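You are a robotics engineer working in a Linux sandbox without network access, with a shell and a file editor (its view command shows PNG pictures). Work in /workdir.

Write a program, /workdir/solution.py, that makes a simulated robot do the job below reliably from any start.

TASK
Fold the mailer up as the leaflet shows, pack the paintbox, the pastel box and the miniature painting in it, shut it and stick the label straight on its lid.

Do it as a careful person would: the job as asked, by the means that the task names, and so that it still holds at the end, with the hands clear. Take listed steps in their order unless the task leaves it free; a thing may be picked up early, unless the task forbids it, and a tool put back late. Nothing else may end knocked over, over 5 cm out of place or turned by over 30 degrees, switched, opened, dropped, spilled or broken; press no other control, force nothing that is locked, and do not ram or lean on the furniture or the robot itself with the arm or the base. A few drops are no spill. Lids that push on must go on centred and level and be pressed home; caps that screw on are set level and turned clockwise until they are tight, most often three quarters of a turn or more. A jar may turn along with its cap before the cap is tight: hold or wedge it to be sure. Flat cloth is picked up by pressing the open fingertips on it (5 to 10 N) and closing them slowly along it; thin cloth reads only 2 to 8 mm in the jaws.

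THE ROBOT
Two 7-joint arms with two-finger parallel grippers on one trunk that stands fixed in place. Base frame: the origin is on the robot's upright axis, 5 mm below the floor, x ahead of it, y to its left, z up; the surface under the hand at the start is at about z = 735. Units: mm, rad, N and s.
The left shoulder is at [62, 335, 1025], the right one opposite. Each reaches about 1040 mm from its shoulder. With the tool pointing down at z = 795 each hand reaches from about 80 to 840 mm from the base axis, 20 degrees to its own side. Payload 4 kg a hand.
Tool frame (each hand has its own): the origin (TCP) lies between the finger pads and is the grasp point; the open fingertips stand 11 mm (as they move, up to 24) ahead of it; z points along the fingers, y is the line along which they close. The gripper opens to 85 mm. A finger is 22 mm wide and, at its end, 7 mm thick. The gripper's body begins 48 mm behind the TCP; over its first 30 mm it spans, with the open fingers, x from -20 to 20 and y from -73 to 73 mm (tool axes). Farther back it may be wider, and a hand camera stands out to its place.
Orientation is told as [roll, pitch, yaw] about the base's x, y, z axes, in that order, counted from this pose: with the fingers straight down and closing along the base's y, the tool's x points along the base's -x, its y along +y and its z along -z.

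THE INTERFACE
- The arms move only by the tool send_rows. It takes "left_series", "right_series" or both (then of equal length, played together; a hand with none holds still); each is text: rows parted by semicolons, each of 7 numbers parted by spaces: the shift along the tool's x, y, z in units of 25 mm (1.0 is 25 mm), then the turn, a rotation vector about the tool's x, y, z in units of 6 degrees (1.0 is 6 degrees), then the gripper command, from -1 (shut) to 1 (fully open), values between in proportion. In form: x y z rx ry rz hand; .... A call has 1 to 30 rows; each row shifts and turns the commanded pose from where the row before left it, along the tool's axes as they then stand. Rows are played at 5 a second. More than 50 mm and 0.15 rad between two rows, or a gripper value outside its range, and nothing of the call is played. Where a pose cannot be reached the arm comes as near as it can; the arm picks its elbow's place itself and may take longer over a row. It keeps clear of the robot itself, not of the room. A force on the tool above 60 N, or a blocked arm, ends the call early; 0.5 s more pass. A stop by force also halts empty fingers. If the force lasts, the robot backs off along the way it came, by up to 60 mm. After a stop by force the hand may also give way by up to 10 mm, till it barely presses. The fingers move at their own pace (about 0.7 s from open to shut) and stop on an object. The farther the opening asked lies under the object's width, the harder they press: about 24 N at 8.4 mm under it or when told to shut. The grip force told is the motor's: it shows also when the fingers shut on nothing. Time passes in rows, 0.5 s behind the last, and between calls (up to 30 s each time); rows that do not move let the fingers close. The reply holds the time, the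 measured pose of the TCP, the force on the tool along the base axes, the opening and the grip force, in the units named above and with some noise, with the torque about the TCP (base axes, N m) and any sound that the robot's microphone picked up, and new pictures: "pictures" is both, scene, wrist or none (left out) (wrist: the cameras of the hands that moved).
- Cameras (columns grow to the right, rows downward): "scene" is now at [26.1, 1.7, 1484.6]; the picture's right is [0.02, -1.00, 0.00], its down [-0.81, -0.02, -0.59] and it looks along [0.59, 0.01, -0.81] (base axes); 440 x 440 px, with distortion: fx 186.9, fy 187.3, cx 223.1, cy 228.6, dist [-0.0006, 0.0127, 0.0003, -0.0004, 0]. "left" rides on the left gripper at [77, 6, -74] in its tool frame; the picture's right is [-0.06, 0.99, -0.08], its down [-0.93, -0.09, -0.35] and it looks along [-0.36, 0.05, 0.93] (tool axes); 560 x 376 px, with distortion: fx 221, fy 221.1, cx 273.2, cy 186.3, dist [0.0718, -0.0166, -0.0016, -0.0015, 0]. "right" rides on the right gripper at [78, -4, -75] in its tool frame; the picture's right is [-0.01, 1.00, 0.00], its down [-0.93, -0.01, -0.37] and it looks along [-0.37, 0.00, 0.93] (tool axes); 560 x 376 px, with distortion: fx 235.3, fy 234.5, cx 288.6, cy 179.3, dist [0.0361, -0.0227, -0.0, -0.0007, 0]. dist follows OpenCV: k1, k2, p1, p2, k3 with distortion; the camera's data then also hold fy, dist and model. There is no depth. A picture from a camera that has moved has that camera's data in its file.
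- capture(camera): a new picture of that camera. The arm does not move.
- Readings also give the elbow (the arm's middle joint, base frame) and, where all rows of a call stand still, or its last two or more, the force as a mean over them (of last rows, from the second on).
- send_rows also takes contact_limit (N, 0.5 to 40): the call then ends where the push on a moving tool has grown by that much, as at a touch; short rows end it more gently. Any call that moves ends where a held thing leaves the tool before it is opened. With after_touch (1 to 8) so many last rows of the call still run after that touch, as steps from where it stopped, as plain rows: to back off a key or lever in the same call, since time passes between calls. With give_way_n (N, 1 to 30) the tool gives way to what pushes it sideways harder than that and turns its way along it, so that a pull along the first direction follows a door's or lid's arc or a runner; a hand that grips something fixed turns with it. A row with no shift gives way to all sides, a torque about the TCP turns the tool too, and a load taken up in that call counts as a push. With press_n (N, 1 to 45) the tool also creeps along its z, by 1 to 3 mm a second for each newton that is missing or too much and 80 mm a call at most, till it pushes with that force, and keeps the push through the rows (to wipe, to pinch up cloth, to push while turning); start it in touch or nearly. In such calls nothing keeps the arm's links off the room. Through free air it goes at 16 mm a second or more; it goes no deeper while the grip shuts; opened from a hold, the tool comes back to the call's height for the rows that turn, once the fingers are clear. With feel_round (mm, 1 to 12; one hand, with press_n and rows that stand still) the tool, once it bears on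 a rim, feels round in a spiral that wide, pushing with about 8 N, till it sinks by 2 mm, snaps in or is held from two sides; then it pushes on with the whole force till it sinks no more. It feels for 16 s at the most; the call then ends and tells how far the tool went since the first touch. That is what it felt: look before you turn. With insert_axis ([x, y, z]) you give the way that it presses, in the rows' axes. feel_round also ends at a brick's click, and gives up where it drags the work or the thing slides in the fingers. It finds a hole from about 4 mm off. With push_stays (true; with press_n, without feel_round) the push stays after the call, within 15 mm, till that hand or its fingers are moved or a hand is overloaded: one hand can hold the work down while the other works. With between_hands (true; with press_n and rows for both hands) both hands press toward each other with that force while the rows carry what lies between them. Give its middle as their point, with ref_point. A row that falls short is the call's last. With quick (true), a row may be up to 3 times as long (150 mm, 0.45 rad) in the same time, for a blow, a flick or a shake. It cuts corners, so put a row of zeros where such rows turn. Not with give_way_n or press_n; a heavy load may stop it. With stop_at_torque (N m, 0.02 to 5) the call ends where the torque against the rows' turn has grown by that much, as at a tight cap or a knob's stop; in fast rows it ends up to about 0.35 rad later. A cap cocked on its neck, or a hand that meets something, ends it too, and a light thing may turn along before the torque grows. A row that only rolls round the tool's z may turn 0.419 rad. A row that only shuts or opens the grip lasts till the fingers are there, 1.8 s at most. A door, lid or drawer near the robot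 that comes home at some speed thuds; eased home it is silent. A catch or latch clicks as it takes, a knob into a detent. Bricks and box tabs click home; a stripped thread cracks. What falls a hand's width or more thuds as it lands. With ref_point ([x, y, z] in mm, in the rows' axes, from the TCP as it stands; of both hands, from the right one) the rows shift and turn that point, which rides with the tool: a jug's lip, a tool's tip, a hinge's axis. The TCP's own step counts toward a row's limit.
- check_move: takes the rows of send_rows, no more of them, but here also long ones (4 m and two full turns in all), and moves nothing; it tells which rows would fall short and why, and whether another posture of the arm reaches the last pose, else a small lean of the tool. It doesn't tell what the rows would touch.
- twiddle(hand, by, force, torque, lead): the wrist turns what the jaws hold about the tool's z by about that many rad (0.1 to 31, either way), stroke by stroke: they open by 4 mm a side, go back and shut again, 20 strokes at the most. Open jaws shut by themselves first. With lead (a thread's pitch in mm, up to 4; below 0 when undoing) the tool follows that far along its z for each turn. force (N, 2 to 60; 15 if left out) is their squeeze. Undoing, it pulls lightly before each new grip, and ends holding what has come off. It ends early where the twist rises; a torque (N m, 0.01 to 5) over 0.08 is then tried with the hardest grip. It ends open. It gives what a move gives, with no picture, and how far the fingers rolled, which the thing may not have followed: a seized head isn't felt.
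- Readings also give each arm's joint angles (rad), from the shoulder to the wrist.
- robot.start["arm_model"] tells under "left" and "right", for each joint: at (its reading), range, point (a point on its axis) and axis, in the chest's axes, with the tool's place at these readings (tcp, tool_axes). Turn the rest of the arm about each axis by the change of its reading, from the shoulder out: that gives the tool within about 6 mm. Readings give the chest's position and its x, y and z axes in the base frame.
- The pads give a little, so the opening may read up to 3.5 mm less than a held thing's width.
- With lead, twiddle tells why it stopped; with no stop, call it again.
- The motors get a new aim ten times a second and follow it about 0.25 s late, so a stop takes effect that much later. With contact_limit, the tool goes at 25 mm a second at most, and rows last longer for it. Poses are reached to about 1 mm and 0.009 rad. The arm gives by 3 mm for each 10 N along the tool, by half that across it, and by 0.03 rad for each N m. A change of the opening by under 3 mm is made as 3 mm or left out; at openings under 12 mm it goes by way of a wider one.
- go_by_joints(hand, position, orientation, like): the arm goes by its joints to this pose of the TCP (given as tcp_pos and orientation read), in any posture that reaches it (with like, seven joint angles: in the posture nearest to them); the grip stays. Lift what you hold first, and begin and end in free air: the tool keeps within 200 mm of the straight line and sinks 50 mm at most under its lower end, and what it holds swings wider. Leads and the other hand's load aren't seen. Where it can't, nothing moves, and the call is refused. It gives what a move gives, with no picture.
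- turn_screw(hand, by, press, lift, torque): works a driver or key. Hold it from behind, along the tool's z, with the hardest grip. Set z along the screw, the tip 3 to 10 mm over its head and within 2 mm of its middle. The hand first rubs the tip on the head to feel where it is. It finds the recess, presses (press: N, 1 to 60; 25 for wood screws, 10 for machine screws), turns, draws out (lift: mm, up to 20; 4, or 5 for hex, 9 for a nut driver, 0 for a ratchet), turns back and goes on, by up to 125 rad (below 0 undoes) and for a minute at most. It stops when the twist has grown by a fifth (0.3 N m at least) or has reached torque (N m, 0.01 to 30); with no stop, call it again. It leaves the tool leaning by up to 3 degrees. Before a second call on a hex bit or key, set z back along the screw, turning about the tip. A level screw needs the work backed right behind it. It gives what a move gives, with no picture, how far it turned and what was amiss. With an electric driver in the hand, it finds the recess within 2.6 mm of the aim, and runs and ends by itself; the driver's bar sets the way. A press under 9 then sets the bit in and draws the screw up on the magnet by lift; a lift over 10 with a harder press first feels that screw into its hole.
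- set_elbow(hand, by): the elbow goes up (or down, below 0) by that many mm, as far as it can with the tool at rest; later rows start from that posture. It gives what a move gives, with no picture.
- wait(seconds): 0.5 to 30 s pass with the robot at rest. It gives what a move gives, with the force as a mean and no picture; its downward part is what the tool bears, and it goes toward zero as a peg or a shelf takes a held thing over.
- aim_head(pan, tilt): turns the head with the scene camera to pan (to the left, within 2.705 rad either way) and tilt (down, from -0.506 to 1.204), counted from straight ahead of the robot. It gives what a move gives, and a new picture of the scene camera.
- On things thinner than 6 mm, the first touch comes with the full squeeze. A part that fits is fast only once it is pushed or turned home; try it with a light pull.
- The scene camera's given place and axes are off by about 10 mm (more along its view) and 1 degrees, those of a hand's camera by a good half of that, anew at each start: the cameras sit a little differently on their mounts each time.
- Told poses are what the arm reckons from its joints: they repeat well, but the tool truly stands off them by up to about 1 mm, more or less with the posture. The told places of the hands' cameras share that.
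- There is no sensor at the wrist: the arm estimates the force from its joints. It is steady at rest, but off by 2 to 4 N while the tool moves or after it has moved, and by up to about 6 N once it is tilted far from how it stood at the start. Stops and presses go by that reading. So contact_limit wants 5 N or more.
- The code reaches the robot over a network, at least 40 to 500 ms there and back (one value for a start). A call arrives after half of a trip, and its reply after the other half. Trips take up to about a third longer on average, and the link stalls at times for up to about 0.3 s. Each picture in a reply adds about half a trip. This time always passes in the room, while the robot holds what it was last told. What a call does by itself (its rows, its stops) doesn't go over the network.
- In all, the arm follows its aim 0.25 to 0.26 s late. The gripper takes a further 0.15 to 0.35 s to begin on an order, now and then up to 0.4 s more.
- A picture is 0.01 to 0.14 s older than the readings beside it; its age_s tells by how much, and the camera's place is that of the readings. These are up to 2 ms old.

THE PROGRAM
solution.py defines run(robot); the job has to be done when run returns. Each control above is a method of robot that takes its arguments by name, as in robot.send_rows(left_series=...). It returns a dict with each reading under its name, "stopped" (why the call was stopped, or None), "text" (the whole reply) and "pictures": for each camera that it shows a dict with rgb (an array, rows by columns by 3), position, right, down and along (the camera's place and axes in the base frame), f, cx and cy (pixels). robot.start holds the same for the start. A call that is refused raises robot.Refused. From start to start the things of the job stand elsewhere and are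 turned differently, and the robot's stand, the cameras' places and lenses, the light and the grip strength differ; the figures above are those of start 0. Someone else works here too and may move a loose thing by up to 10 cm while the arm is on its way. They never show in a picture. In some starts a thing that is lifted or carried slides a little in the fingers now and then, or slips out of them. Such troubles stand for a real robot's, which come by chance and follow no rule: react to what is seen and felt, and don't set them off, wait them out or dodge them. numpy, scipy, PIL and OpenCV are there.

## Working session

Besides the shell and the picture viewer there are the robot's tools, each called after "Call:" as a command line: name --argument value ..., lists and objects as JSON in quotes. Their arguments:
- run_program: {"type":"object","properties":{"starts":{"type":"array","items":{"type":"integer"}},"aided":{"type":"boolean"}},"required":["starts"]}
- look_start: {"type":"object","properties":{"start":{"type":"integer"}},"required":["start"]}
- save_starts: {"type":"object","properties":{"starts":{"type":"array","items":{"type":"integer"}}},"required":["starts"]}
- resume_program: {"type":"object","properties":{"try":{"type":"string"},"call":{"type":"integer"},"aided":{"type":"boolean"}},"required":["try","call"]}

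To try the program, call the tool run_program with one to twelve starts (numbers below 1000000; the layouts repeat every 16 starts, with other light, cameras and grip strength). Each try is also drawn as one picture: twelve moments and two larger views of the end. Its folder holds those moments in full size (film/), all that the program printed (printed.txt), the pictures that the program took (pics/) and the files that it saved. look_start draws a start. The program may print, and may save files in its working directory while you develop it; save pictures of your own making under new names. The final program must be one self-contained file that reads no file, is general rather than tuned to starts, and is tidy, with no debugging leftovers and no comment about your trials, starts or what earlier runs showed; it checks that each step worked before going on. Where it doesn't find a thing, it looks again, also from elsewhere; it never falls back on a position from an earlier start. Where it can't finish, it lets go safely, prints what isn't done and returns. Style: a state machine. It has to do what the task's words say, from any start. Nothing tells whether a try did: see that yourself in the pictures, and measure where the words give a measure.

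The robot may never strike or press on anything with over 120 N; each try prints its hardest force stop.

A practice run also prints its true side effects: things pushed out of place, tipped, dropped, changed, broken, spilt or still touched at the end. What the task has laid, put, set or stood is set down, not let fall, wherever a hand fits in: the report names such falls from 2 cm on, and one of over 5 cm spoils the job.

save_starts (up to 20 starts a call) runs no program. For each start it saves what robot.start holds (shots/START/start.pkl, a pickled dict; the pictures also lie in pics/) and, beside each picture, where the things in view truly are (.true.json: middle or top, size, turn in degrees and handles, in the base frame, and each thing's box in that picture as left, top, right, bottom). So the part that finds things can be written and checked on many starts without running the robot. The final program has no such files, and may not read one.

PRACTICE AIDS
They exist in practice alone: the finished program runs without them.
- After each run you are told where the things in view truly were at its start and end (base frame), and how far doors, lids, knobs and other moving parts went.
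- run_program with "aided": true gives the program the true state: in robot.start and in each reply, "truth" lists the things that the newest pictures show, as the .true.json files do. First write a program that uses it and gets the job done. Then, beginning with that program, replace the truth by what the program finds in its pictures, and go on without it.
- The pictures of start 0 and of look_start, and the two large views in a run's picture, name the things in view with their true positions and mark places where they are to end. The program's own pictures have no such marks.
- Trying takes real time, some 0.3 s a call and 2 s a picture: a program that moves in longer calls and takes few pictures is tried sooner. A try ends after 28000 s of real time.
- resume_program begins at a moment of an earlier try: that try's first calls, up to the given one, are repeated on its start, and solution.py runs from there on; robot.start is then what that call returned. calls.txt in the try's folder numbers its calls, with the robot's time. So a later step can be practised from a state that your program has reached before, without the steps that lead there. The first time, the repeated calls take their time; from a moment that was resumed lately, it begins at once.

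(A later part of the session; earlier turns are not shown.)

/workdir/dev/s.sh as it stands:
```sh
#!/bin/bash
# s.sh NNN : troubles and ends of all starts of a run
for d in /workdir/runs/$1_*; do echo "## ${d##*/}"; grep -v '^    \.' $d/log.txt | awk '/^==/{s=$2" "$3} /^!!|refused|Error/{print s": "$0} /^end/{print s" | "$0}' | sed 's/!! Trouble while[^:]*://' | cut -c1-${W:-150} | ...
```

Call:
run_program --starts '[64,65,66,67,68,69,70,71,56,59,60,62]' --aided true

```text
start 64: the program ran to its end; ended at 1532 s after 890 calls; force stops 0; side effects: none; picture: runs/060_start64/film.png
truly, at the start (base frame, mm): mailer middle [557.0, 91.0, 737.0], turned -127.0 degrees; paintbox middle [356.0, 318.0, 744.0], turned 103.0 degrees; mailer inside top [560.0, 89.0, 738.0], turned -127.0 degrees; pastel box middle [559.0, 418.0, 743.0], turned 17.0 degrees; miniature painting middle [462.0, 380.0, 743.0], turned 172.0 degrees; label middle [511.0, -239.0, 810.0], turned -100.0 degrees; mailer right inner wall middle [430.0, -75.0, 737.0], turned to 0.0 degrees (shut 90.0, open 0.0); mailer left front ear middle [558.0, 242.0, 737.0], turned to -0.0 degrees (shut 90.0, open 0.0); mailer right wall top middle [453.0, -45.0, 737.0], turned to 0.0 degrees (shut 90.0, open 0.0); mailer right front ear middle [411.0, 51.0, 737.0], turned to -0.0 degrees (shut 90.0, open 0.0); mailer right outer wall middle [476.0, -15.0, 737.0], turned to -0.0 degrees (shut 90.0, open 0.0); mailer left inner wall middle [684.0, 258.0, 737.0], turned to 0.0 degrees (shut 90.0, open 0.0); mailer left wall top middle [661.0, 228.0, 737.0], turned to 0.0 degrees (shut 90.0, open 0.0); mailer left outer wall middle [638.0, 197.0, 737.0], turned to -0.0 degrees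 (shut 90.0, open 0.0); mailer right back ear middle [556.0, -60.0, 737.0], turned to 0.0 degrees (shut 90.0, open 0.0); leaflet middle [859.0, 454.0, 868.0], turned -83.0 degrees
truly, at the end (base frame, mm): mailer middle [494.0, 60.0, 737.0], turned -82.0 degrees; paintbox middle [492.0, 580.0, 744.0], turned 100.0 degrees; mailer inside top [498.0, 60.0, 738.0], turned -82.0 degrees; pastel box middle [658.0, 478.0, 743.0], turned 17.0 degrees; miniature painting middle [342.0, 520.0, 743.0], turned 172.0 degrees; label middle [511.0, -239.0, 810.0], turned -100.0 degrees
truly, parts that move: mailer right inner wall turns from 90 (shut) to 0 (open) degrees: 0 at the start, 0 to 99.5 on the way, 85.7 at the end; mailer left front ear turns from 90 (shut) to 0 (open) degrees: -0 at the start, -23.3 to 152.2 on the way, 89.5 at the end; mailer right wall top turns from 90 (shut) to 0 (open) degrees: 0 at the start, -0.1 to 99 on the way, 93.7 at the end; mailer right front ear turns from 90 (shut) to 0 (open) degrees: -0 at the start, -23.3 to 152.1 on the way, 89.5 at the end; mailer right outer wall turns from 90 (shut) to 0 (open) degrees: -0 at the start, -0 to 90.3 on the way, 89.6 at the end; mailer left inner wall turns from 90 (shut) to 0 (open) degrees: 0 at the start, 0 to 108.1 on the way, 90.1 at the end; mailer left wall top turns from 90 (shut) to 0 (open) degrees: 0 at the start, -0.3 to 98.7 on the way, 89.3 at the end; mailer left outer wall turns from 90 (shut) to 0 (open) degrees: -0 at the start, -0.3 to 90.3 on the way, 89.6 at the end

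start 65: the program ran to its end; ended at 980 s after 457 calls; force stops 0; side effects: art paints broken; picture: runs/060_start65/film.png
truly, at the start (base frame, mm): mailer middle [604.0, -268.0, 725.0], turned 83.0 degrees; paintbox middle [571.0, 197.0, 731.0], turned -72.0 degrees; mailer inside top [600.0, -267.0, 726.0], turned 83.0 degrees; pastel box middle [598.0, 55.0, 732.0], turned 107.0 degrees; miniature painting middle [460.0, 154.0, 731.0], turned 58.0 degrees; label middle [379.0, -497.0, 798.0], turned -107.0 degrees; label feeder middle [413.0, -507.0, 761.0], turned -107.0 degrees; mailer left inner wall middle [577.0, -475.0, 725.0], turned to 0.0 degrees (shut 90.0, open 0.0); mailer left wall top middle [582.0, -438.0, 725.0], turned to 0.0 degrees (shut 90.0, open 0.0); mailer left outer wall middle [587.0, -400.0, 725.0], turned to -0.0 degrees (shut 90.0, open 0.0); mailer left back ear middle [498.0, -376.0, 725.0], turned to 0.0 degrees (shut 90.0, open 0.0); mailer left lid wing middle [408.0, -356.0, 725.0], turned to 0.0 degrees (shut 90.0, open 0.0); mailer right inner wall middle [631.0, -60.0, 725.0], turned to 0.0 degrees (shut 90.0, open 0.0); mailer left front ear middle [679.0, -399.0, 725.0], turned to -0.0 degrees (shut 90.0, open 0.0); mailer right wall top middle [626.0, -97.0, 725.0], turned to 0.0 degrees (shut 90.0, open 0.0); mailer back wall middle [512.0, -256.0, 725.0], turned to -0.0 degrees (shut 90.0, open 0.0)
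truly, at the end (base frame, mm): mailer middle [546.0, 86.0, 725.0], turned -74.0 degrees; paintbox middle [570.0, 416.0, 731.0], turned -72.0 degrees; mailer inside top [550.0, 87.0, 726.0], turned -74.0 degrees; miniature painting middle [418.0, 374.0, 731.0], turned 57.0 degrees; label middle [379.0, -497.0, 798.0], turned -107.0 degrees; mailer front wall middle [489.0, 69.0, 760.0], turned to 86.9 degrees (shut 90.0, open 0.0); mailer left front ear middle [451.0, 183.0, 758.0], turned to -9.7 degrees (shut 90.0, open 0.0); mailer back wall middle [608.0, 104.0, 759.0], turned to 78.0 degrees (shut 90.0, open 0.0); mailer left outer wall middle [509.0, 214.0, 725.0], turned to 0.1 degrees (shut 90.0, open 0.0); mailer left back ear middle [580.0, 220.0, 757.0], turned to -12.5 degrees (shut 90.0, open 0.0); mailer left lid wing middle [595.0, 217.0, 848.0], turned to 0.1 degrees (shut 90.0, open 0.0); mailer lid middle [626.0, 109.0, 848.0], turned to 0.0 degrees (shut 90.0, open 0.0); mailer left wall top middle [498.0, 251.0, 725.0], turned to -0.1 degrees (shut 90.0, open 0.0); mailer right back ear middle [609.0, 7.0, 763.0], turned to 93.6 degrees (shut 90.0, open 0.0); mailer left inner wall middle [488.0, 287.0, 725.0], turned to 0.1 degrees (shut 90.0, open 0.0); mailer tuck flap middle [643.0, 114.0, 934.0], turned to 1.0 degrees (shut 90.0, open 0.0)
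truly, parts that move: mailer left inner wall turns from 90 (shut) to 0 (open) degrees: 0 at the start, 0 to 0.4 on the way, 0.1 at the end; mailer left wall top turns from 90 (shut) to 0 (open) degrees: 0 at the start, -0.4 to 0 on the way, -0.1 at the end; mailer left outer wall turns from 90 (shut) to 0 (open) degrees: -0 at the start, -0.1 to 1 on the way, 0.1 at the end; mailer left back ear turns from 90 (shut) to 0 (open) degrees: 0 at the start, -27.8 to 0 on the way, -12.5 at the end; mailer left lid wing turns from 90 (shut) to 0 (open) degrees: 0 at the start, 0 to 0.1 on the way, 0.1 at the end; mailer right inner wall turns from 90 (shut) to 0 (open) degrees: 0 at the start, 0 to 0.1 on the way, 0.1 at the end; mailer left front ear turns from 90 (shut) to 0 (open) degrees: -0 at the start, -23 to 0.1 on the way, -9.7 at the end; mailer right wall top turns from 90 (shut) to 0 (open) degrees: 0 at the start, -0.1 to 1 on the way, 1 at the end

start 66: the program ran to its end; ended at 1986 s after 1025 calls; force stops 0; side effects: none; picture: runs/060_start66/film.png
truly, at the start (base frame, mm): mailer middle [590.0, 252.0, 733.0], turned -180.0 degrees; paintbox middle [557.0, 462.0, 739.0], turned 157.0 degrees; mailer inside top [590.0, 248.0, 734.0], turned -180.0 degrees; pastel box middle [395.0, 534.0, 740.0], turned -127.0 degrees; miniature painting middle [398.0, 388.0, 740.0], turned -76.0 degrees; label middle [476.0, -143.0, 806.0], turned -75.0 degrees; mailer right lid wing middle [478.0, 68.0, 733.0], turned to 0.0 degrees (shut 90.0, open 0.0); mailer right back ear middle [470.0, 160.0, 733.0], turned to 0.0 degrees (shut 90.0, open 0.0); mailer right inner wall middle [381.0, 251.0, 733.0], turned to 0.0 degrees (shut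 90.0, open 0.0); label feeder middle [511.0, -134.0, 769.0], turned -75.0 degrees; mailer right wall top middle [418.0, 251.0, 733.0], turned to 0.0 degrees (shut 90.0, open 0.0); mailer right outer wall middle [457.0, 251.0, 733.0], turned to -0.0 degrees (shut 90.0, open 0.0); mailer lid middle [591.0, 68.0, 733.0], turned to -0.0 degrees (shut 90.0, open 0.0); mailer tuck flap middle [591.0, -19.0, 733.0], turned to -0.0 degrees (shut 90.0, open 0.0); mailer back wall middle [591.0, 159.0, 733.0], turned to -0.0 degrees (shut 90.0, open 0.0); mailer right front ear middle [469.0, 343.0, 733.0], turned to -0.0 degrees (shut 90.0, open 0.0)
truly, at the end (base frame, mm): mailer middle [501.0, 322.0, 733.0], turned -106.0 degrees; paintbox middle [597.0, 642.0, 739.0], turned 157.0 degrees; mailer inside top [505.0, 321.0, 734.0], turned -106.0 degrees; pastel box middle [436.0, 654.0, 740.0], turned -127.0 degrees; miniature painting middle [299.0, 628.0, 740.0], turned -76.0 degrees; label middle [476.0, -143.0, 806.0], turned -75.0 degrees
truly, parts that move: mailer right lid wing turns from 90 (shut) to 0 (open) degrees: 0 at the start, 0 to 0 on the way, 0 at the end; mailer right back ear turns from 90 (shut) to 0 (open) degrees: 0 at the start, -27.8 to 158.4 on the way, 89.5 at the end; mailer right inner wall turns from 90 (shut) to 0 (open) degrees: 0 at the start, 0 to 109.8 on the way, 90 at the end; mailer right wall top turns from 90 (shut) to 0 (open) degrees: 0 at the start, -0.4 to 98.9 on the way, 89.4 at the end; mailer right outer wall turns from 90 (shut) to 0 (open) degrees: -0 at the start, -0 to 90.4 on the way, 89.6 at the end; mailer lid turns from 90 (shut) to 0 (open) degrees: -0 at the start, -0.1 to 9.5 on the way, 0.4 at the end;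 mailer tuck flap turns from 90 (shut) to 0 (open) degrees: -0 at the start, -0 to 1.4 on the way, 0.9 at the end; mailer back wall turns from 90 (shut) to 0 (open) degrees: -0 at the start, -0 to 148.3 on the way, 88.5 at the end

start 67: the program ran to its end; ended at 857 s after 433 calls; force stops 0; side effects: none; picture: runs/060_start67/film.png
truly, at the start (base frame, mm): mailer middle [561.0, 174.0, 723.0], turned -163.0 degrees; paintbox middle [544.0, 476.0, 730.0], turned 152.0 degrees; mailer inside top [562.0, 170.0, 725.0], turned -163.0 degrees; pastel box middle [413.0, 433.0, 731.0], turned 105.0 degrees; miniature painting middle [598.0, 377.0, 729.0], turned -157.0 degrees; label middle [653.0, -235.0, 797.0], turned -75.0 degrees; mailer right back ear middle [472.0, 52.0, 723.0], turned to 0.0 degrees (shut 90.0, open 0.0); mailer right inner wall middle [360.0, 113.0, 723.0], turned to -0.0 degrees (shut 90.0, open 0.0); mailer right wall top middle [397.0, 124.0, 723.0], turned to -0.0 degrees (shut 90.0, open 0.0); mailer right lid wing middle [506.0, -34.0, 723.0], turned to 0.0 degrees (shut 90.0, open 0.0); mailer right outer wall middle [433.0, 135.0, 723.0], turned to -0.0 degrees (shut 90.0, open 0.0); mailer front wall middle [534.0, 262.0, 723.0], turned to 0.0 degrees (shut 90.0, open 0.0); mailer right front ear middle [419.0, 226.0, 723.0], turned to -0.0 degrees (shut 90.0, open 0.0); mailer back wall middle [588.0, 85.0, 723.0], turned to -0.0 degrees (shut 90.0, open 0.0); mailer lid middle [614.0, -2.0, 723.0], turned to -0.0 degrees (shut 90.0, open 0.0); mailer left front ear middle [650.0, 296.0, 723.0], turned to -0.0 degrees (shut 90.0, open 0.0)
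truly, at the end (base frame, mm): mailer middle [524.0, 188.0, 723.0], turned -70.0 degrees; paintbox middle [544.0, 476.0, 730.0], turned 152.0 degrees; mailer inside top [527.0, 189.0, 725.0], turned -70.0 degrees; pastel box middle [352.0, 473.0, 731.0], turned 106.0 degrees; miniature painting middle [596.0, 597.0, 729.0], turned -157.0 degrees; label middle [653.0, -235.0, 797.0], turned -75.0 degrees; mailer front wall middle [468.0, 168.0, 758.0], turned to 86.7 degrees (shut 90.0, open 0.0); mailer left front ear middle [423.0, 279.0, 757.0], turned to -8.5 degrees (shut 90.0, open 0.0); mailer back wall middle [584.0, 210.0, 758.0], turned to 79.0 degrees (shut 90.0, open 0.0); mailer left outer wall middle [477.0, 313.0, 724.0], turned to 0.0 degrees (shut 90.0, open 0.0); mailer left back ear middle [547.0, 325.0, 756.0], turned to -12.0 degrees (shut 90.0, open 0.0); mailer left lid wing middle [561.0, 322.0, 847.0], turned to 0.0 degrees (shut 90.0, open 0.0); mailer lid middle [600.0, 216.0, 847.0], turned to 0.4 degrees (shut 90.0, open 0.0); mailer left wall top middle [464.0, 349.0, 724.0], turned to -0.0 degrees (shut 90.0, open 0.0); mailer right back ear middle [592.0, 114.0, 761.0], turned to 92.7 degrees (shut 90.0, open 0.0); mailer left inner wall middle [451.0, 385.0, 724.0], turned to 0.0 degrees (shut 90.0, open 0.0)
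truly, parts that move: mailer right back ear turns from 90 (shut) to 0 (open) degrees: 0 at the start, -27.8 to 155.6 on the way, 92.7 at the end; mailer right inner wall turns from 90 (shut) to 0 (open) degrees: -0 at the start, -0 to 0.5 on the way, 0.1 at the end; mailer right wall top turns from 90 (shut) to 0 (open) degrees: -0 at the start, -0.4 to 1 on the way, 0.8 at the end; mailer right lid wing turns from 90 (shut) to 0 (open) degrees: 0 at the start, 0 to 0 on the way, 0 at the end; mailer right outer wall turns from 90 (shut) to 0 (open) degrees: -0 at the start, -0.1 to 1.2 on the way, 0 at the end; mailer front wall turns from 90 (shut) to 0 (open) degrees: 0 at the start, 0 to 145.8 on the way, 86.7 at the end; mailer right front ear turns from 90 (shut) to 0 (open) degrees: -0 at the start, -21.4 to 39.4 on the way, 19.8 at the end; mailer back wall turns from 90 (shut) to 0 (open) degrees: -0 at the start, -0 to 147.7 on the way, 79 at the end

start 68: the program ran to its end; ended at 1821 s after 943 calls; force stops 1, the hardest at 60 N; side effects: none; picture: runs/060_start68/film.png
truly, at the start (base frame, mm): mailer middle [439.0, 205.0, 722.0], turned -91.0 degrees; paintbox middle [556.0, 453.0, 728.0], turned 136.0 degrees; mailer inside top [443.0, 205.0, 723.0], turned -91.0 degrees; pastel box middle [394.0, 545.0, 728.0], turned 140.0 degrees; miniature painting middle [306.0, 395.0, 728.0], turned 142.0 degrees; label middle [600.0, -216.0, 795.0], turned -78.0 degrees; mailer right inner wall middle [436.0, -5.0, 722.0], turned to 0.0 degrees (shut 90.0, open 0.0); mailer right wall top middle [436.0, 33.0, 722.0], turned to 0.0 degrees (shut 90.0, open 0.0); mailer right front ear middle [346.0, 86.0, 722.0], turned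 to -0.0 degrees (shut 90.0, open 0.0); mailer right outer wall middle [437.0, 71.0, 722.0], turned to -0.0 degrees (shut 90.0, open 0.0); mailer right back ear middle [528.0, 83.0, 722.0], turned to 0.0 degrees (shut 90.0, open 0.0); mailer front wall middle [346.0, 206.0, 722.0], turned to 0.0 degrees (shut 90.0, open 0.0); mailer left inner wall middle [441.0, 414.0, 722.0], turned to 0.0 degrees (shut 90.0, open 0.0); leaflet middle [791.0, 553.0, 853.0], turned -78.0 degrees; mailer left wall top middle [441.0, 377.0, 722.0], turned to 0.0 degrees (shut 90.0, open 0.0); mailer back wall middle [531.0, 204.0, 722.0], turned to -0.0 degrees (shut 90.0, open 0.0)
truly, at the end (base frame, mm): mailer middle [490.0, 32.0, 722.0], turned -82.0 degrees; paintbox middle [556.0, 533.0, 728.0], turned 136.0 degrees; mailer inside top [494.0, 32.0, 723.0], turned -82.0 degrees; pastel box middle [394.0, 545.0, 728.0], turned 140.0 degrees; miniature painting middle [252.0, 586.0, 728.0], turned 142.0 degrees; label middle [600.0, -216.0, 795.0], turned -78.0 degrees
truly, parts that move: mailer right inner wall turns from 90 (shut) to 0 (open) degrees: 0 at the start, 0 to 109.8 on the way, 86.9 at the end; mailer right wall top turns from 90 (shut) to 0 (open) degrees: 0 at the start, -0.2 to 98.9 on the way, 92.5 at the end; mailer right front ear turns from 90 (shut) to 0 (open) degrees: -0 at the start, -21.9 to 152.7 on the way, 89.5 at the end; mailer right outer wall turns from 90 (shut) to 0 (open) degrees: -0 at the start, -0 to 90.3 on the way, 89.6 at the end; mailer right back ear turns from 90 (shut) to 0 (open) degrees: 0 at the start, -27.7 to 156.5 on the way, 89.5 at the end; mailer front wall turns from 90 (shut) to 0 (open) degrees: 0 at the start, 0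 to 146 on the way, 90.1 at the end; mailer left inner wall turns from 90 (shut) to 0 (open) degrees: 0 at the start, 0 to 108.6 on the way, 89.9 at the end; mailer left wall top turns from 90 (shut) to 0 (open) degrees: 0 at the start, -0.2 to 98.9 on the way, 89.5 at the end

start 69: the program ran to its end; ended at 1477 s after 786 calls; force stops 0; side effects: art paints broken; picture: runs/060_start69/film.png
truly, at the start (base frame, mm): mailer middle [535.0, 22.0, 739.0], turned -95.0 degrees; paintbox middle [368.0, 270.0, 745.0], turned 91.0 degrees; mailer inside top [539.0, 21.0, 740.0], turned -95.0 degrees; pastel box middle [536.0, 298.0, 745.0], turned -179.0 degrees; miniature painting middle [442.0, 503.0, 745.0], turned 52.0 degrees; label middle [305.0, -342.0, 812.0], turned -97.0 degrees; mailer right wall top middle [520.0, -150.0, 739.0], turned to 0.0 degrees (shut 90.0, open 0.0); mailer right outer wall middle [523.0, -111.0, 739.0], turned to -0.0 degrees (shut 90.0, open 0.0); mailer right inner wall middle [517.0, -187.0, 739.0], turned to 0.0 degrees (shut 90.0, open 0.0); mailer right back ear middle [615.0, -106.0, 739.0], turned to 0.0 degrees (shut 90.0, open 0.0); mailer right front ear middle [433.0, -91.0, 739.0], turned to -0.0 degrees (shut 90.0, open 0.0); mailer left inner wall middle [552.0, 230.0, 739.0], turned to 0.0 degrees (shut 90.0, open 0.0); mailer back wall middle [627.0, 14.0, 739.0], turned to -0.0 degrees (shut 90.0, open 0.0); mailer front wall middle [443.0, 29.0, 739.0], turned to 0.0 degrees (shut 90.0, open 0.0); mailer right lid wing middle [708.0, -107.0, 739.0], turned to 0.0 degrees (shut 90.0, open 0.0); mailer left wall top middle [549.0, 193.0, 739.0], turned to 0.0 degrees (shut 90.0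, open 0.0)
truly, at the end (base frame, mm): mailer middle [530.0, 150.0, 739.0], turned -74.0 degrees; paintbox middle [369.0, 370.0, 745.0], turned 91.0 degrees; mailer inside top [534.0, 151.0, 740.0], turned -74.0 degrees; pastel box middle [536.0, 397.0, 745.0], turned -179.0 degrees; miniature painting middle [442.0, 503.0, 745.0], turned 52.0 degrees; label middle [305.0, -342.0, 812.0], turned -97.0 degrees
truly, parts that move: mailer right wall top turns from 90 (shut) to 0 (open) degrees: 0 at the start, -0.1 to 99.1 on the way, 93.3 at the end; mailer right outer wall turns from 90 (shut) to 0 (open) degrees: -0 at the start, -0 to 90.3 on the way, 89.6 at the end; mailer right inner wall turns from 90 (shut) to 0 (open) degrees: 0 at the start, 0 to 110.3 on the way, 86.1 at the end; mailer right back ear turns from 90 (shut) to 0 (open) degrees: 0 at the start, -27.8 to 157.6 on the way, 89.6 at the end; mailer right front ear turns from 90 (shut) to 0 (open) degrees: -0 at the start, -24 to 152.4 on the way, 89.5 at the end; mailer left inner wall turns from 90 (shut) to 0 (open) degrees: 0 at the start, 0 to 110.2 on the way, 94.3 at the end; mailer back wall turns from 90 (shut) to 0 (open) degrees: -0 at the start, -0 to 148.3 on the way, 89.3 at the end; mailer front wall turns from 90 (shut) to 0 (open) degrees: 0 at the start, 0 to 146.7 on the way, 89.8 at the end

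start 70: the program ran to its end; ended at 1904 s after 854 calls; force stops 1, the hardest at 60 N; side effects: none; picture: runs/060_start70/film.png
truly, at the start (base frame, mm): mailer middle [544.0, -17.0, 722.0], turned 30.0 degrees; paintbox middle [325.0, 456.0, 729.0], turned 131.0 degrees; mailer inside top [542.0, -13.0, 724.0], turned 30.0 degrees; pastel box middle [488.0, 319.0, 728.0], turned 54.0 degrees; miniature painting middle [631.0, 293.0, 729.0], turned -132.0 degrees; label middle [312.0, -288.0, 796.0], turned -116.0 degrees; mailer right lid wing middle [552.0, 198.0, 722.0], turned to 0.0 degrees (shut 90.0, open 0.0); mailer tuck flap middle [410.0, 218.0, 722.0], turned to -0.0 degrees (shut 90.0, open 0.0); mailer lid middle [453.0, 143.0, 722.0], turned to -0.0 degrees (shut 90.0, open 0.0); mailer right back ear middle [604.0, 122.0, 722.0], turned to 0.0 degrees (shut 90.0, open 0.0); mailer left back ear middle [394.0, 3.0, 722.0], turned to 0.0 degrees (shut 90.0, open 0.0); leaflet middle [804.0, 462.0, 853.0], turned -95.0 degrees; mailer left wall top middle [395.0, -102.0, 722.0], turned to 0.0 degrees (shut 90.0, open 0.0); mailer left outer wall middle [428.0, -83.0, 722.0], turned to -0.0 degrees (shut 90.0, open 0.0); mailer left inner wall middle [362.0, -120.0, 722.0], turned to 0.0 degrees (shut 90.0, open 0.0); mailer left lid wing middle [355.0, 87.0, 722.0], turned to 0.0 degrees (shut 90.0, open 0.0)
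truly, at the end (base frame, mm): mailer middle [528.0, -2.0, 722.0], turned -74.0 degrees; paintbox middle [325.0, 456.0, 729.0], turned 131.0 degrees; mailer inside top [532.0, -1.0, 724.0], turned -74.0 degrees; pastel box middle [469.0, 479.0, 728.0], turned 54.0 degrees; miniature painting middle [592.0, 433.0, 729.0], turned -132.0 degrees; label middle [312.0, -288.0, 796.0], turned -116.0 degrees
truly, parts that move: mailer right lid wing turns from 90 (shut) to 0 (open) degrees: 0 at the start, 0 to 0.1 on the way, 0 at the end; mailer tuck flap turns from 90 (shut) to 0 (open) degrees: -0 at the start, -0 to 1.6 on the way, 0.9 at the end; mailer lid turns from 90 (shut) to 0 (open) degrees: -0 at the start, -0 to 9.2 on the way, 0.3 at the end; mailer right back ear turns from 90 (shut) to 0 (open) degrees: 0 at the start, -27.2 to 156.1 on the way, 89.5 at the end; mailer left back ear turns from 90 (shut) to 0 (open) degrees: 0 at the start, -27.2 to 153.6 on the way, 89.5 at the end; mailer left wall top turns from 90 (shut) to 0 (open) degrees: 0 at the start, -0.4 to 99.1 on the way, 89.3 at the end; mailer left outer wall turns from 90 (shut) to 0 (open) degrees: -0 at the start, -0 to 90.4 on the way, 89.6 at the end; mailer left inner wall turns from 90 (shut) to 0 (open) degrees: 0 at the start, 0 to 108.6 on the way, 90.1 at the end

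start 71: the program ran to its end; ended at 1805 s after 957 calls; force stops 0; side effects: none; picture: runs/060_start71/film.png
truly, at the start (base frame, mm): mailer middle [411.0, -88.0, 730.0], turned -134.0 degrees; paintbox middle [462.0, 171.0, 736.0], turned 9.0 degrees; mailer inside top [414.0, -91.0, 731.0], turned -134.0 degrees; pastel box middle [421.0, 272.0, 736.0], turned 104.0 degrees; miniature painting middle [624.0, 126.0, 736.0], turned -55.0 degrees; label middle [409.0, -492.0, 803.0], turned -88.0 degrees; mailer right lid wing middle [464.0, -297.0, 730.0], turned to 0.0 degrees (shut 90.0, open 0.0); mailer lid middle [543.0, -216.0, 730.0], turned to -0.0 degrees (shut 90.0, open 0.0); mailer right back ear middle [393.0, -238.0, 730.0], turned to 0.0 degrees (shut 90.0, open 0.0); mailer back wall middle [478.0, -152.0, 730.0], turned to -0.0 degrees (shut 90.0, open 0.0); mailer tuck flap middle [606.0, -276.0, 730.0], turned to -0.0 degrees (shut 90.0, open 0.0); mailer right outer wall middle [318.0, -184.0, 730.0], turned to -0.0 degrees (shut 90.0, open 0.0); mailer left front ear middle [429.0, 62.0, 730.0], turned to -0.0 degrees (shut 90.0, open 0.0); label feeder middle [445.0, -491.0, 766.0], turned -88.0 degrees; mailer left lid wing middle [622.0, -134.0, 730.0], turned to 0.0 degrees (shut 90.0, open 0.0); mailer right wall top middle [292.0, -212.0, 730.0], turned to -0.0 degrees (shut 90.0, open 0.0)
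truly, at the end (base frame, mm): mailer middle [511.0, 62.0, 730.0], turned -74.0 degrees; paintbox middle [482.0, 453.0, 736.0], turned 8.0 degrees; mailer inside top [515.0, 63.0, 731.0], turned -74.0 degrees; pastel box middle [381.0, 352.0, 736.0], turned 103.0 degrees; miniature painting middle [624.0, 386.0, 736.0], turned -54.0 degrees; label middle [409.0, -492.0, 803.0], turned -88.0 degrees; label feeder middle [445.0, -491.0, 766.0], turned -88.0 degrees
truly, parts that move: mailer right lid wing turns from 90 (shut) to 0 (open) degrees: 0 at the start, 0 to 0 on the way, 0 at the end; mailer lid turns from 90 (shut) to 0 (open) degrees: -0 at the start, -0.1 to 9.5 on the way, 0.3 at the end; mailer right back ear turns from 90 (shut) to 0 (open) degrees: 0 at the start, -27.8 to 157.3 on the way, 89.5 at the end; mailer back wall turns from 90 (shut) to 0 (open) degrees: -0 at the start, -0 to 147.8 on the way, 89.4 at the end; mailer tuck flap turns from 90 (shut) to 0 (open) degrees: -0 at the start, -0 to 1.6 on the way, 0.9 at the end; mailer right outer wall turns from 90 (shut) to 0 (open) degrees: -0 at the start, -0.4 to 90.3 on the way, 89.6 at the end; mailer left front ear turns from 90 (shut) to 0 (open) degrees: -0 at the start, -21 to 150.9 on the way, 89.5 at the end; mailer left lid wing turns from 90 (shut) to 0 (open) degrees: 0 at the start, 0 to 0.1 on the way, 0 at the end

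start 56: the program ran to its end; ended at 812 s after 454 calls; force stops 0; side effects: none; picture: runs/060_start56/film.png
truly, at the start (base frame, mm): mailer middle [593.0, -53.0, 729.0], turned 77.0 degrees; paintbox middle [591.0, 326.0, 736.0], turned 116.0 degrees; mailer inside top [589.0, -52.0, 731.0], turned 77.0 degrees; pastel box middle [499.0, 313.0, 736.0], turned 12.0 degrees; miniature painting middle [400.0, 242.0, 736.0], turned -96.0 degrees; label middle [569.0, -365.0, 803.0], turned -92.0 degrees; mailer left back ear middle [477.0, -149.0, 729.0], turned to 0.0 degrees (shut 90.0, open 0.0); mailer left outer wall middle [562.0, -183.0, 729.0], turned to -0.0 degrees (shut 90.0, open 0.0); mailer left wall top middle [553.0, -220.0, 729.0], turned to 0.0 degrees (shut 90.0, open 0.0); mailer left inner wall middle [545.0, -257.0, 729.0], turned to 0.0 degrees (shut 90.0, open 0.0); mailer left lid wing middle [389.0, -120.0, 729.0], turned to 0.0 degrees (shut 90.0, open 0.0); mailer left front ear middle [654.0, -191.0, 729.0], turned to -0.0 degrees (shut 90.0, open 0.0); mailer back wall middle [503.0, -31.0, 729.0], turned to -0.0 degrees (shut 90.0, open 0.0); mailer right lid wing middle [441.0, 100.0, 729.0], turned to 0.0 degrees (shut 90.0, open 0.0); label feeder middle [605.0, -366.0, 765.0], turned -92.0 degrees; mailer right back ear middle [533.0, 86.0, 729.0], turned to 0.0 degrees (shut 90.0, open 0.0)
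truly, at the end (base frame, mm): mailer middle [527.0, 146.0, 729.0], turned -72.0 degrees; paintbox middle [349.0, 526.0, 736.0], turned 116.0 degrees; mailer inside top [531.0, 147.0, 731.0], turned -72.0 degrees; pastel box middle [499.0, 452.0, 736.0], turned 13.0 degrees; miniature painting middle [361.0, 361.0, 736.0], turned -96.0 degrees; label middle [569.0, -365.0, 803.0], turned -92.0 degrees; mailer front wall middle [470.0, 127.0, 764.0], turned to 86.5 degrees (shut 90.0, open 0.0); mailer left front ear middle [429.0, 240.0, 763.0], turned to -9.0 degrees (shut 90.0, open 0.0); mailer back wall middle [589.0, 166.0, 764.0], turned to 77.0 degrees (shut 90.0, open 0.0); mailer left outer wall middle [485.0, 273.0, 729.0], turned to 0.1 degrees (shut 90.0, open 0.0); mailer left back ear middle [555.0, 282.0, 761.0], turned to -10.0 degrees (shut 90.0, open 0.0); mailer left lid wing middle [573.0, 280.0, 852.0], turned to 0.0 degrees (shut 90.0, open 0.0); mailer lid middle [608.0, 173.0, 852.0], turned to 0.1 degrees (shut 90.0, open 0.0); mailer left wall top middle [473.0, 309.0, 729.0], turned to -0.1 degrees (shut 90.0, open 0.0); mailer right back ear middle [594.0, 70.0, 768.0], turned to 94.0 degrees (shut 90.0, open 0.0); mailer left inner wall middle [461.0, 345.0, 729.0], turned to 0.1 degrees (shut 90.0, open 0.0)
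truly, parts that move: mailer left back ear turns from 90 (shut) to 0 (open) degrees: 0 at the start, -25.1 to 0 on the way, -10 at the end; mailer left outer wall turns from 90 (shut) to 0 (open) degrees: -0 at the start, -0 to 0.5 on the way, 0.1 at the end; mailer left wall top turns from 90 (shut) to 0 (open) degrees: 0 at the start, -0.1 to 0 on the way, -0.1 at the end; mailer left inner wall turns from 90 (shut) to 0 (open) degrees: 0 at the start, 0 to 0.1 on the way, 0.1 at the end; mailer left lid wing turns from 90 (shut) to 0 (open) degrees: 0 at the start, 0 to 0.1 on the way, 0 at the end; mailer left front ear turns from 90 (shut) to 0 (open) degrees: -0 at the start, -22.3 to 0.1 on the way, -9 at the end; mailer back wall turns from 90 (shut) to 0 (open) degrees: -0 at the start, -0 to 146.8 on the way, 77 at the end; mailer right lid wing turns from 90 (shut) to 0 (open) degrees: 0 at the start, 0 to 0 on the way, 0 at the end

start 59: the program ran to its end; ended at 1749 s after 848 calls; force stops 0; side effects: none; picture: runs/060_start59/film.png
truly, at the start (base frame, mm): mailer middle [428.0, -232.0, 741.0], turned 30.0 degrees; paintbox middle [681.0, 187.0, 748.0], turned -80.0 degrees; mailer inside top [426.0, -229.0, 743.0], turned 30.0 degrees; pastel box middle [644.0, 45.0, 748.0], turned -7.0 degrees; miniature painting middle [436.0, 155.0, 748.0], turned -22.0 degrees; label middle [259.0, -492.0, 815.0], turned -109.0 degrees; mailer front wall middle [474.0, -312.0, 741.0], turned to 0.0 degrees (shut 90.0, open 0.0); mailer left front ear middle [369.0, -372.0, 741.0], turned to -0.0 degrees (shut 90.0, open 0.0); mailer right front ear middle [578.0, -251.0, 741.0], turned to -0.0 degrees (shut 90.0, open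 0.0); mailer left outer wall middle [313.0, -299.0, 741.0], turned to -0.0 degrees (shut 90.0, open 0.0); label feeder middle [292.0, -503.0, 777.0], turned -109.0 degrees; mailer right lid wing middle [434.0, -17.0, 741.0], turned to 0.0 degrees (shut 90.0, open 0.0); mailer left wall top middle [279.0, -318.0, 741.0], turned to -0.0 degrees (shut 90.0, open 0.0); mailer right outer wall middle [544.0, -165.0, 741.0], turned to -0.0 degrees (shut 90.0, open 0.0); mailer left inner wall middle [247.0, -337.0, 741.0], turned to 0.0 degrees (shut 90.0, open 0.0); mailer back wall middle [382.0, -152.0, 741.0], turned to -0.0 degrees (shut 90.0, open 0.0)
truly, at the end (base frame, mm): mailer middle [508.0, 62.0, 741.0], turned -74.0 degrees; paintbox middle [522.0, 387.0, 748.0], turned -81.0 degrees; mailer inside top [512.0, 63.0, 743.0], turned -74.0 degrees; pastel box middle [684.0, 349.0, 748.0], turned -7.0 degrees; miniature painting middle [396.0, 256.0, 748.0], turned -22.0 degrees; label middle [259.0, -492.0, 815.0], turned -109.0 degrees; label feeder middle [292.0, -503.0, 777.0], turned -109.0 degrees
truly, parts that move: mailer front wall turns from 90 (shut) to 0 (open) degrees: 0 at the start, 0 to 146.3 on the way, 90 at the end; mailer left front ear turns from 90 (shut) to 0 (open) degrees: -0 at the start, -22.8 to 148.7 on the way, 89.5 at the end; mailer right front ear turns from 90 (shut) to 0 (open) degrees: -0 at the start, -22.8 to 152.2 on the way, 89.5 at the end; mailer left outer wall turns from 90 (shut) to 0 (open) degrees: -0 at the start, -0.3 to 90.3 on the way, 89.6 at the end; mailer right lid wing turns from 90 (shut) to 0 (open) degrees: 0 at the start, 0 to 0.1 on the way, 0.1 at the end; mailer left wall top turns from 90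 (shut) to 0 (open) degrees: -0 at the start, -0.4 to 99 on the way, 86.1 at the end; mailer right outer wall turns from 90 (shut) to 0 (open) degrees: -0 at the start, -0 to 90.3 on the way, 89.6 at the end; mailer left inner wall turns from 90 (shut) to 0 (open) degrees: 0 at the start, 0 to 107.7 on the way, 93.2 at the end

start 60: the program ran to its end; ended at 485 s after 303 calls; force stops 0; side effects: none; picture: runs/060_start60/film.png
truly, at the start (base frame, mm): mailer middle [565.0, -97.0, 725.0], turned 19.0 degrees; paintbox middle [393.0, 423.0, 732.0], turned 73.0 degrees; mailer inside top [564.0, -93.0, 726.0], turned 19.0 degrees; pastel box middle [631.0, 289.0, 731.0], turned 127.0 degrees; miniature painting middle [520.0, 314.0, 731.0], turned -115.0 degrees; label middle [497.0, -370.0, 798.0], turned -59.0 degrees; mailer left outer wall middle [439.0, -140.0, 725.0], turned to -0.0 degrees (shut 90.0, open 0.0); mailer left wall top middle [402.0, -153.0, 725.0], turned to 0.0 degrees (shut 90.0, open 0.0); mailer left inner wall middle [367.0, -165.0, 725.0], turned to 0.0 degrees (shut 90.0, open 0.0); mailer tuck flap middle [477.0, 159.0, 725.0], turned to -0.0 degrees (shut 90.0, open 0.0); mailer left front ear middle [480.0, -222.0, 725.0], turned to -0.0 degrees (shut 90.0, open 0.0); mailer left back ear middle [421.0, -50.0, 725.0], turned to 0.0 degrees (shut 90.0, open 0.0); label feeder middle [527.0, -351.0, 761.0], turned -59.0 degrees; mailer front wall middle [595.0, -184.0, 725.0], turned to 0.0 degrees (shut 90.0, open 0.0); mailer lid middle [506.0, 76.0, 725.0], turned to -0.0 degrees (shut 90.0, open 0.0); mailer back wall middle [535.0, -10.0, 725.0], turned to -0.0 degrees (shut 90.0, open 0.0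)
truly, at the end (base frame, mm): mailer middle [489.0, -25.0, 725.0], turned -113.0 degrees; paintbox middle [374.0, 483.0, 732.0], turned 73.0 degrees; mailer inside top [493.0, -27.0, 726.0], turned -113.0 degrees; pastel box middle [531.0, 509.0, 731.0], turned 127.0 degrees; miniature painting middle [641.0, 433.0, 731.0], turned -115.0 degrees; label middle [497.0, -370.0, 798.0], turned -59.0 degrees
truly, parts that move: mailer left outer wall turns from 90 (shut) to 0 (open) degrees: -0 at the start, -0 to -0 on the way, 0 at the end; mailer left wall top turns from 90 (shut) to 0 (open) degrees: 0 at the start, -0.1 to 0 on the way, -0.1 at the end; mailer left inner wall turns from 90 (shut) to 0 (open) degrees: 0 at the start, 0 to 0.1 on the way, 0 at the end; mailer tuck flap turns from 90 (shut) to 0 (open) degrees: -0 at the start, -0 to -0 on the way, 0 at the end; mailer left front ear turns from 90 (shut) to 0 (open) degrees: -0 at the start, -0 to 0.1 on the way, 0.1 at the end; mailer left back ear turns from 90 (shut) to 0 (open) degrees: 0 at the start, 0 to 0.1 on the way, 0.1 at the end; mailer front wall turns from 90 (shut) to 0 (open) degrees: 0 at the start, 0 to 0 on the way, 0 at the end; mailer lid turns from 90 (shut) to 0 (open) degrees: -0 at the start, -0 to -0 on the way, 0 at the end

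start 62: the program ran to its end; ended at 744 s after 369 calls; force stops 0; side effects: none; picture: runs/060_start62/film.png
truly, at the start (base frame, mm): mailer middle [499.0, 38.0, 731.0], turned -89.0 degrees; paintbox middle [554.0, 481.0, 737.0], turned 165.0 degrees; mailer inside top [503.0, 38.0, 732.0], turned -89.0 degrees; pastel box middle [639.0, 267.0, 737.0], turned 90.0 degrees; miniature painting middle [419.0, 342.0, 738.0], turned 105.0 degrees; label middle [488.0, -299.0, 804.0], turned -98.0 degrees; mailer right front ear middle [410.0, -84.0, 731.0], turned to -0.0 degrees (shut 90.0, open 0.0); mailer right outer wall middle [502.0, -95.0, 731.0], turned to -0.0 degrees (shut 90.0, open 0.0); mailer front wall middle [407.0, 36.0, 731.0], turned to 0.0 degrees (shut 90.0, open 0.0); mailer right wall top middle [502.0, -134.0, 731.0], turned to 0.0 degrees (shut 90.0, open 0.0); mailer right back ear middle [593.0, -81.0, 731.0], turned to 0.0 degrees (shut 90.0, open 0.0); mailer right inner wall middle [503.0, -171.0, 731.0], turned to 0.0 degrees (shut 90.0, open 0.0); mailer back wall middle [592.0, 40.0, 731.0], turned to -0.0 degrees (shut 90.0, open 0.0); mailer left inner wall middle [495.0, 248.0, 731.0], turned to 0.0 degrees (shut 90.0, open 0.0); mailer left wall top middle [496.0, 210.0, 731.0], turned to 0.0 degrees (shut 90.0, open 0.0); mailer left front ear middle [406.0, 157.0, 731.0], turned to -0.0 degrees (shut 90.0, open 0.0)
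truly, at the end (base frame, mm): mailer middle [463.0, 211.0, 731.0], turned -66.0 degrees; paintbox middle [554.0, 481.0, 737.0], turned 165.0 degrees; mailer inside top [466.0, 213.0, 732.0], turned -66.0 degrees; pastel box middle [619.0, 346.0, 737.0], turned 90.0 degrees; miniature painting middle [359.0, 501.0, 738.0], turned 105.0 degrees; label middle [488.0, -299.0, 804.0], turned -98.0 degrees; mailer front wall middle [409.0, 186.0, 765.0], turned to 86.9 degrees (shut 90.0, open 0.0); mailer left front ear middle [355.0, 294.0, 764.0], turned to -9.5 degrees (shut 90.0, open 0.0); mailer back wall middle [522.0, 238.0, 765.0], turned to 77.9 degrees (shut 90.0, open 0.0); mailer left outer wall middle [408.0, 333.0, 731.0], turned to 0.0 degrees (shut 90.0, open 0.0); mailer left back ear middle [476.0, 349.0, 763.0], turned to -10.2 degrees (shut 90.0, open 0.0); mailer lid middle [539.0, 246.0, 854.0], turned to 0.1 degrees (shut 90.0, open 0.0); mailer left lid wing middle [492.0, 349.0, 854.0], turned to 0.0 degrees (shut 90.0, open 0.0); mailer left wall top middle [392.0, 367.0, 731.0], turned to -0.1 degrees (shut 90.0, open 0.0); mailer right back ear middle [537.0, 142.0, 769.0], turned to 93.9 degrees (shut 90.0, open 0.0); mailer left inner wall middle [376.0, 402.0, 731.0], turned to 0.1 degrees (shut 90.0, open 0.0)
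truly, parts that move: mailer right front ear turns from 90 (shut) to 0 (open) degrees: -0 at the start, -22.8 to 43.7 on the way, 23.2 at the end; mailer right outer wall turns from 90 (shut) to 0 (open) degrees: -0 at the start, -0 to 0.5 on the way, 0 at the end; mailer front wall turns from 90 (shut) to 0 (open) degrees: 0 at the start, 0 to 146.4 on the way, 86.9 at the end; mailer right wall top turns from 90 (shut) to 0 (open) degrees: 0 at the start, -0.1 to 1.1 on the way, 0.9 at the end; mailer right back ear turns from 90 (shut) to 0 (open) degrees: 0 at the start, -25 to 158 on the way, 93.9 at the end; mailer right inner wall turns from 90 (shut) to 0 (open) degrees: 0 at the start, 0 to 0.1 on the way, 0.1 at the end; mailer back wall turns from 90 (shut) to 0 (open) degrees: -0 at the start, -0 to 146.8 on the way, 77.9 at the end; mailer left inner wall turns from 90 (shut) to 0 (open) degrees: 0 at the start, 0 to 0.2 on the way, 0.1 at the end
```

```bash
cd /workdir; W=130 dev/s.sh 060 | sed 's/ real.*//' | awk '{k=$0; sub(/#[0-9]+/,"",k); if(k==p){c++} else {if(c)print "   x" c+1; c=0; print}; p=k}'
```

```text
## 060_start56
RIGHT_EARS #410:  an ear still stands out
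RIGHT_EARS #410:  the left arm has no free way to where it is needed
RIGHT_EARS #410: !! Not done: folding the right ears in; setting the front and back walls upright; rolling and locking the right s
RIGHT_EARS #410 | end #454 t812
## 060_start59
RIGHT_EARS #433:  an ear still stands out
LEFT_EARS #598:    refused go_by_joints it found no way there; nothing moved
PACK_PAINTING #710:  the miniature painting could not be made out
   x6
PACK_PAINTING #831: !! Not done: packing the miniature painting; packing the pastel box; packing the paintbox; creasing the lid's 
PACK_PAINTING #831 | end #846 t1748
## 060_start60
RAISE_FRONT #194:  the right arm has no free way to where it is needed
   x6
RAISE_FRONT #286: !! Not done: raising the front wall; raising the back wall; creasing the back wall; creasing the front wall; sli
RAISE_FRONT #286 | end #303 t485
## 060_start62
RIGHT_EARS #325:  an ear still stands out
RIGHT_EARS #325:  the left arm has no free way to where it is needed
RIGHT_EARS #325: !! Not done: folding the right ears in; setting the front and back walls upright; rolling and locking the right s
RIGHT_EARS #325 | end #369 t744
## 060_start64
MAKE_ROOM #48:  the fingers did not get hold of the paintbox
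RIGHT_EARS #372:  an ear still stands out
SQUARE_WALLS #464:  the right arm has no free way to where it is needed
   x2
RIGHT_SIDE #544:  the finger met nothing where it should have
LEFT_EARS #647:    refused go_by_joints it found no way there; nothing moved
PACK_PAINTING #752:  the miniature painting could not be made out
   x6
PACK_PAINTING #873: !! Not done: packing the miniature painting; packing the pastel box; packing the paintbox; creasing the lid's 
PACK_PAINTING #873 | end #888 t1532
## 060_start65
RIGHT_EARS #415:  an ear still stands out
RIGHT_EARS #415:  the left arm has no free way to where it is needed
RIGHT_EARS #415: !! Not done: folding the right ears in; setting the front and back walls upright; rolling and locking the right s
RIGHT_EARS #415 | end #457 t980
## 060_start66
RAISE_BACK #249:  the finger met nothing where it should have
RIGHT_EARS #446:  an ear still stands out
   x4
RIGHT_SIDE #744:  the finger met nothing where it should have
RIGHT_SIDE #776:  stopped in row 7 (right hand): the arm was blocked; the commanded pose is now the measured one
   x5
RIGHT_SIDE #980: !! Not done: rolling and locking the right side; sliding the mailer to the left hand; folding the left ears in; r
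RIGHT_SIDE #980 | end #1025 t1986
## 060_start67
RAISE_FRONT #160:  the front wall still lies flat
RIGHT_EARS #389:  an ear still stands out
RIGHT_EARS #389:  the left arm has no free way to where it is needed
RIGHT_EARS #389: !! Not done: folding the right ears in; setting the front and back walls upright; rolling and locking the right s
RIGHT_EARS #389 | end #433 t856
## 060_start68
MAKE_ROOM #60:  the fingers did not get hold of the miniature painting
RIGHT_EARS #385:  an ear still stands out
RIGHT_EARS #475:  stopped in row 16 (left hand): the force on the tool passed its limit at 60 N (the readings are from after the s
LEFT_EARS #661:    refused go_by_joints it found no way there; nothing moved
PACK_PAINTING #783:  the miniature painting could not be made out
   x6
PACK_PAINTING #922: !! Not done: packing the miniature painting; packing the pastel box; packing the paintbox; creasing the lid's 
PACK_PAINTING #922 | end #940 t1821
## 060_start69
RIGHT_EARS #334:  an ear still stands out
LEFT_SIDE #532:  the finger met nothing where it should have
PACK_PAINTING #635:  the miniature painting could not be made out
   x6
PACK_PAINTING #770: !! Not done: packing the miniature painting; packing the pastel box; packing the paintbox; creasing the lid's 
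PACK_PAINTING #770 | end #786 t1476
## 060_start70
CALIBRATE #6:    refused go_by_joints it found no way there; nothing moved
RIGHT_EARS #400:  stopped in row 16 (left hand): the force on the tool passed its limit at 60 N (the readings are from after the s
ALIGN_LEFT #543:  a pose is out of reach
PACK_PAINTING #701:  the miniature painting could not be made out
   x6
PACK_PAINTING #835: !! Not done: packing the miniature painting; packing the pastel box; packing the paintbox; creasing the lid's 
PACK_PAINTING #835 | end #853 t1903
## 060_start71
CALIBRATE #6:    refused go_by_joints it found no way there; nothing moved
RAISE_BACK #222:  the back wall still lies flat
RIGHT_EARS #443:  an ear still stands out
   x2
RIGHT_SIDE #617:  the finger met nothing where it should have
PACK_PAINTING #818:  the miniature painting could not be made out
   x6
PACK_PAINTING #939: !! Not done: packing the miniature painting; packing the pastel box; packing the paintbox; creasing the lid's 
PACK_PAINTING #939 | end #954 t1805
```

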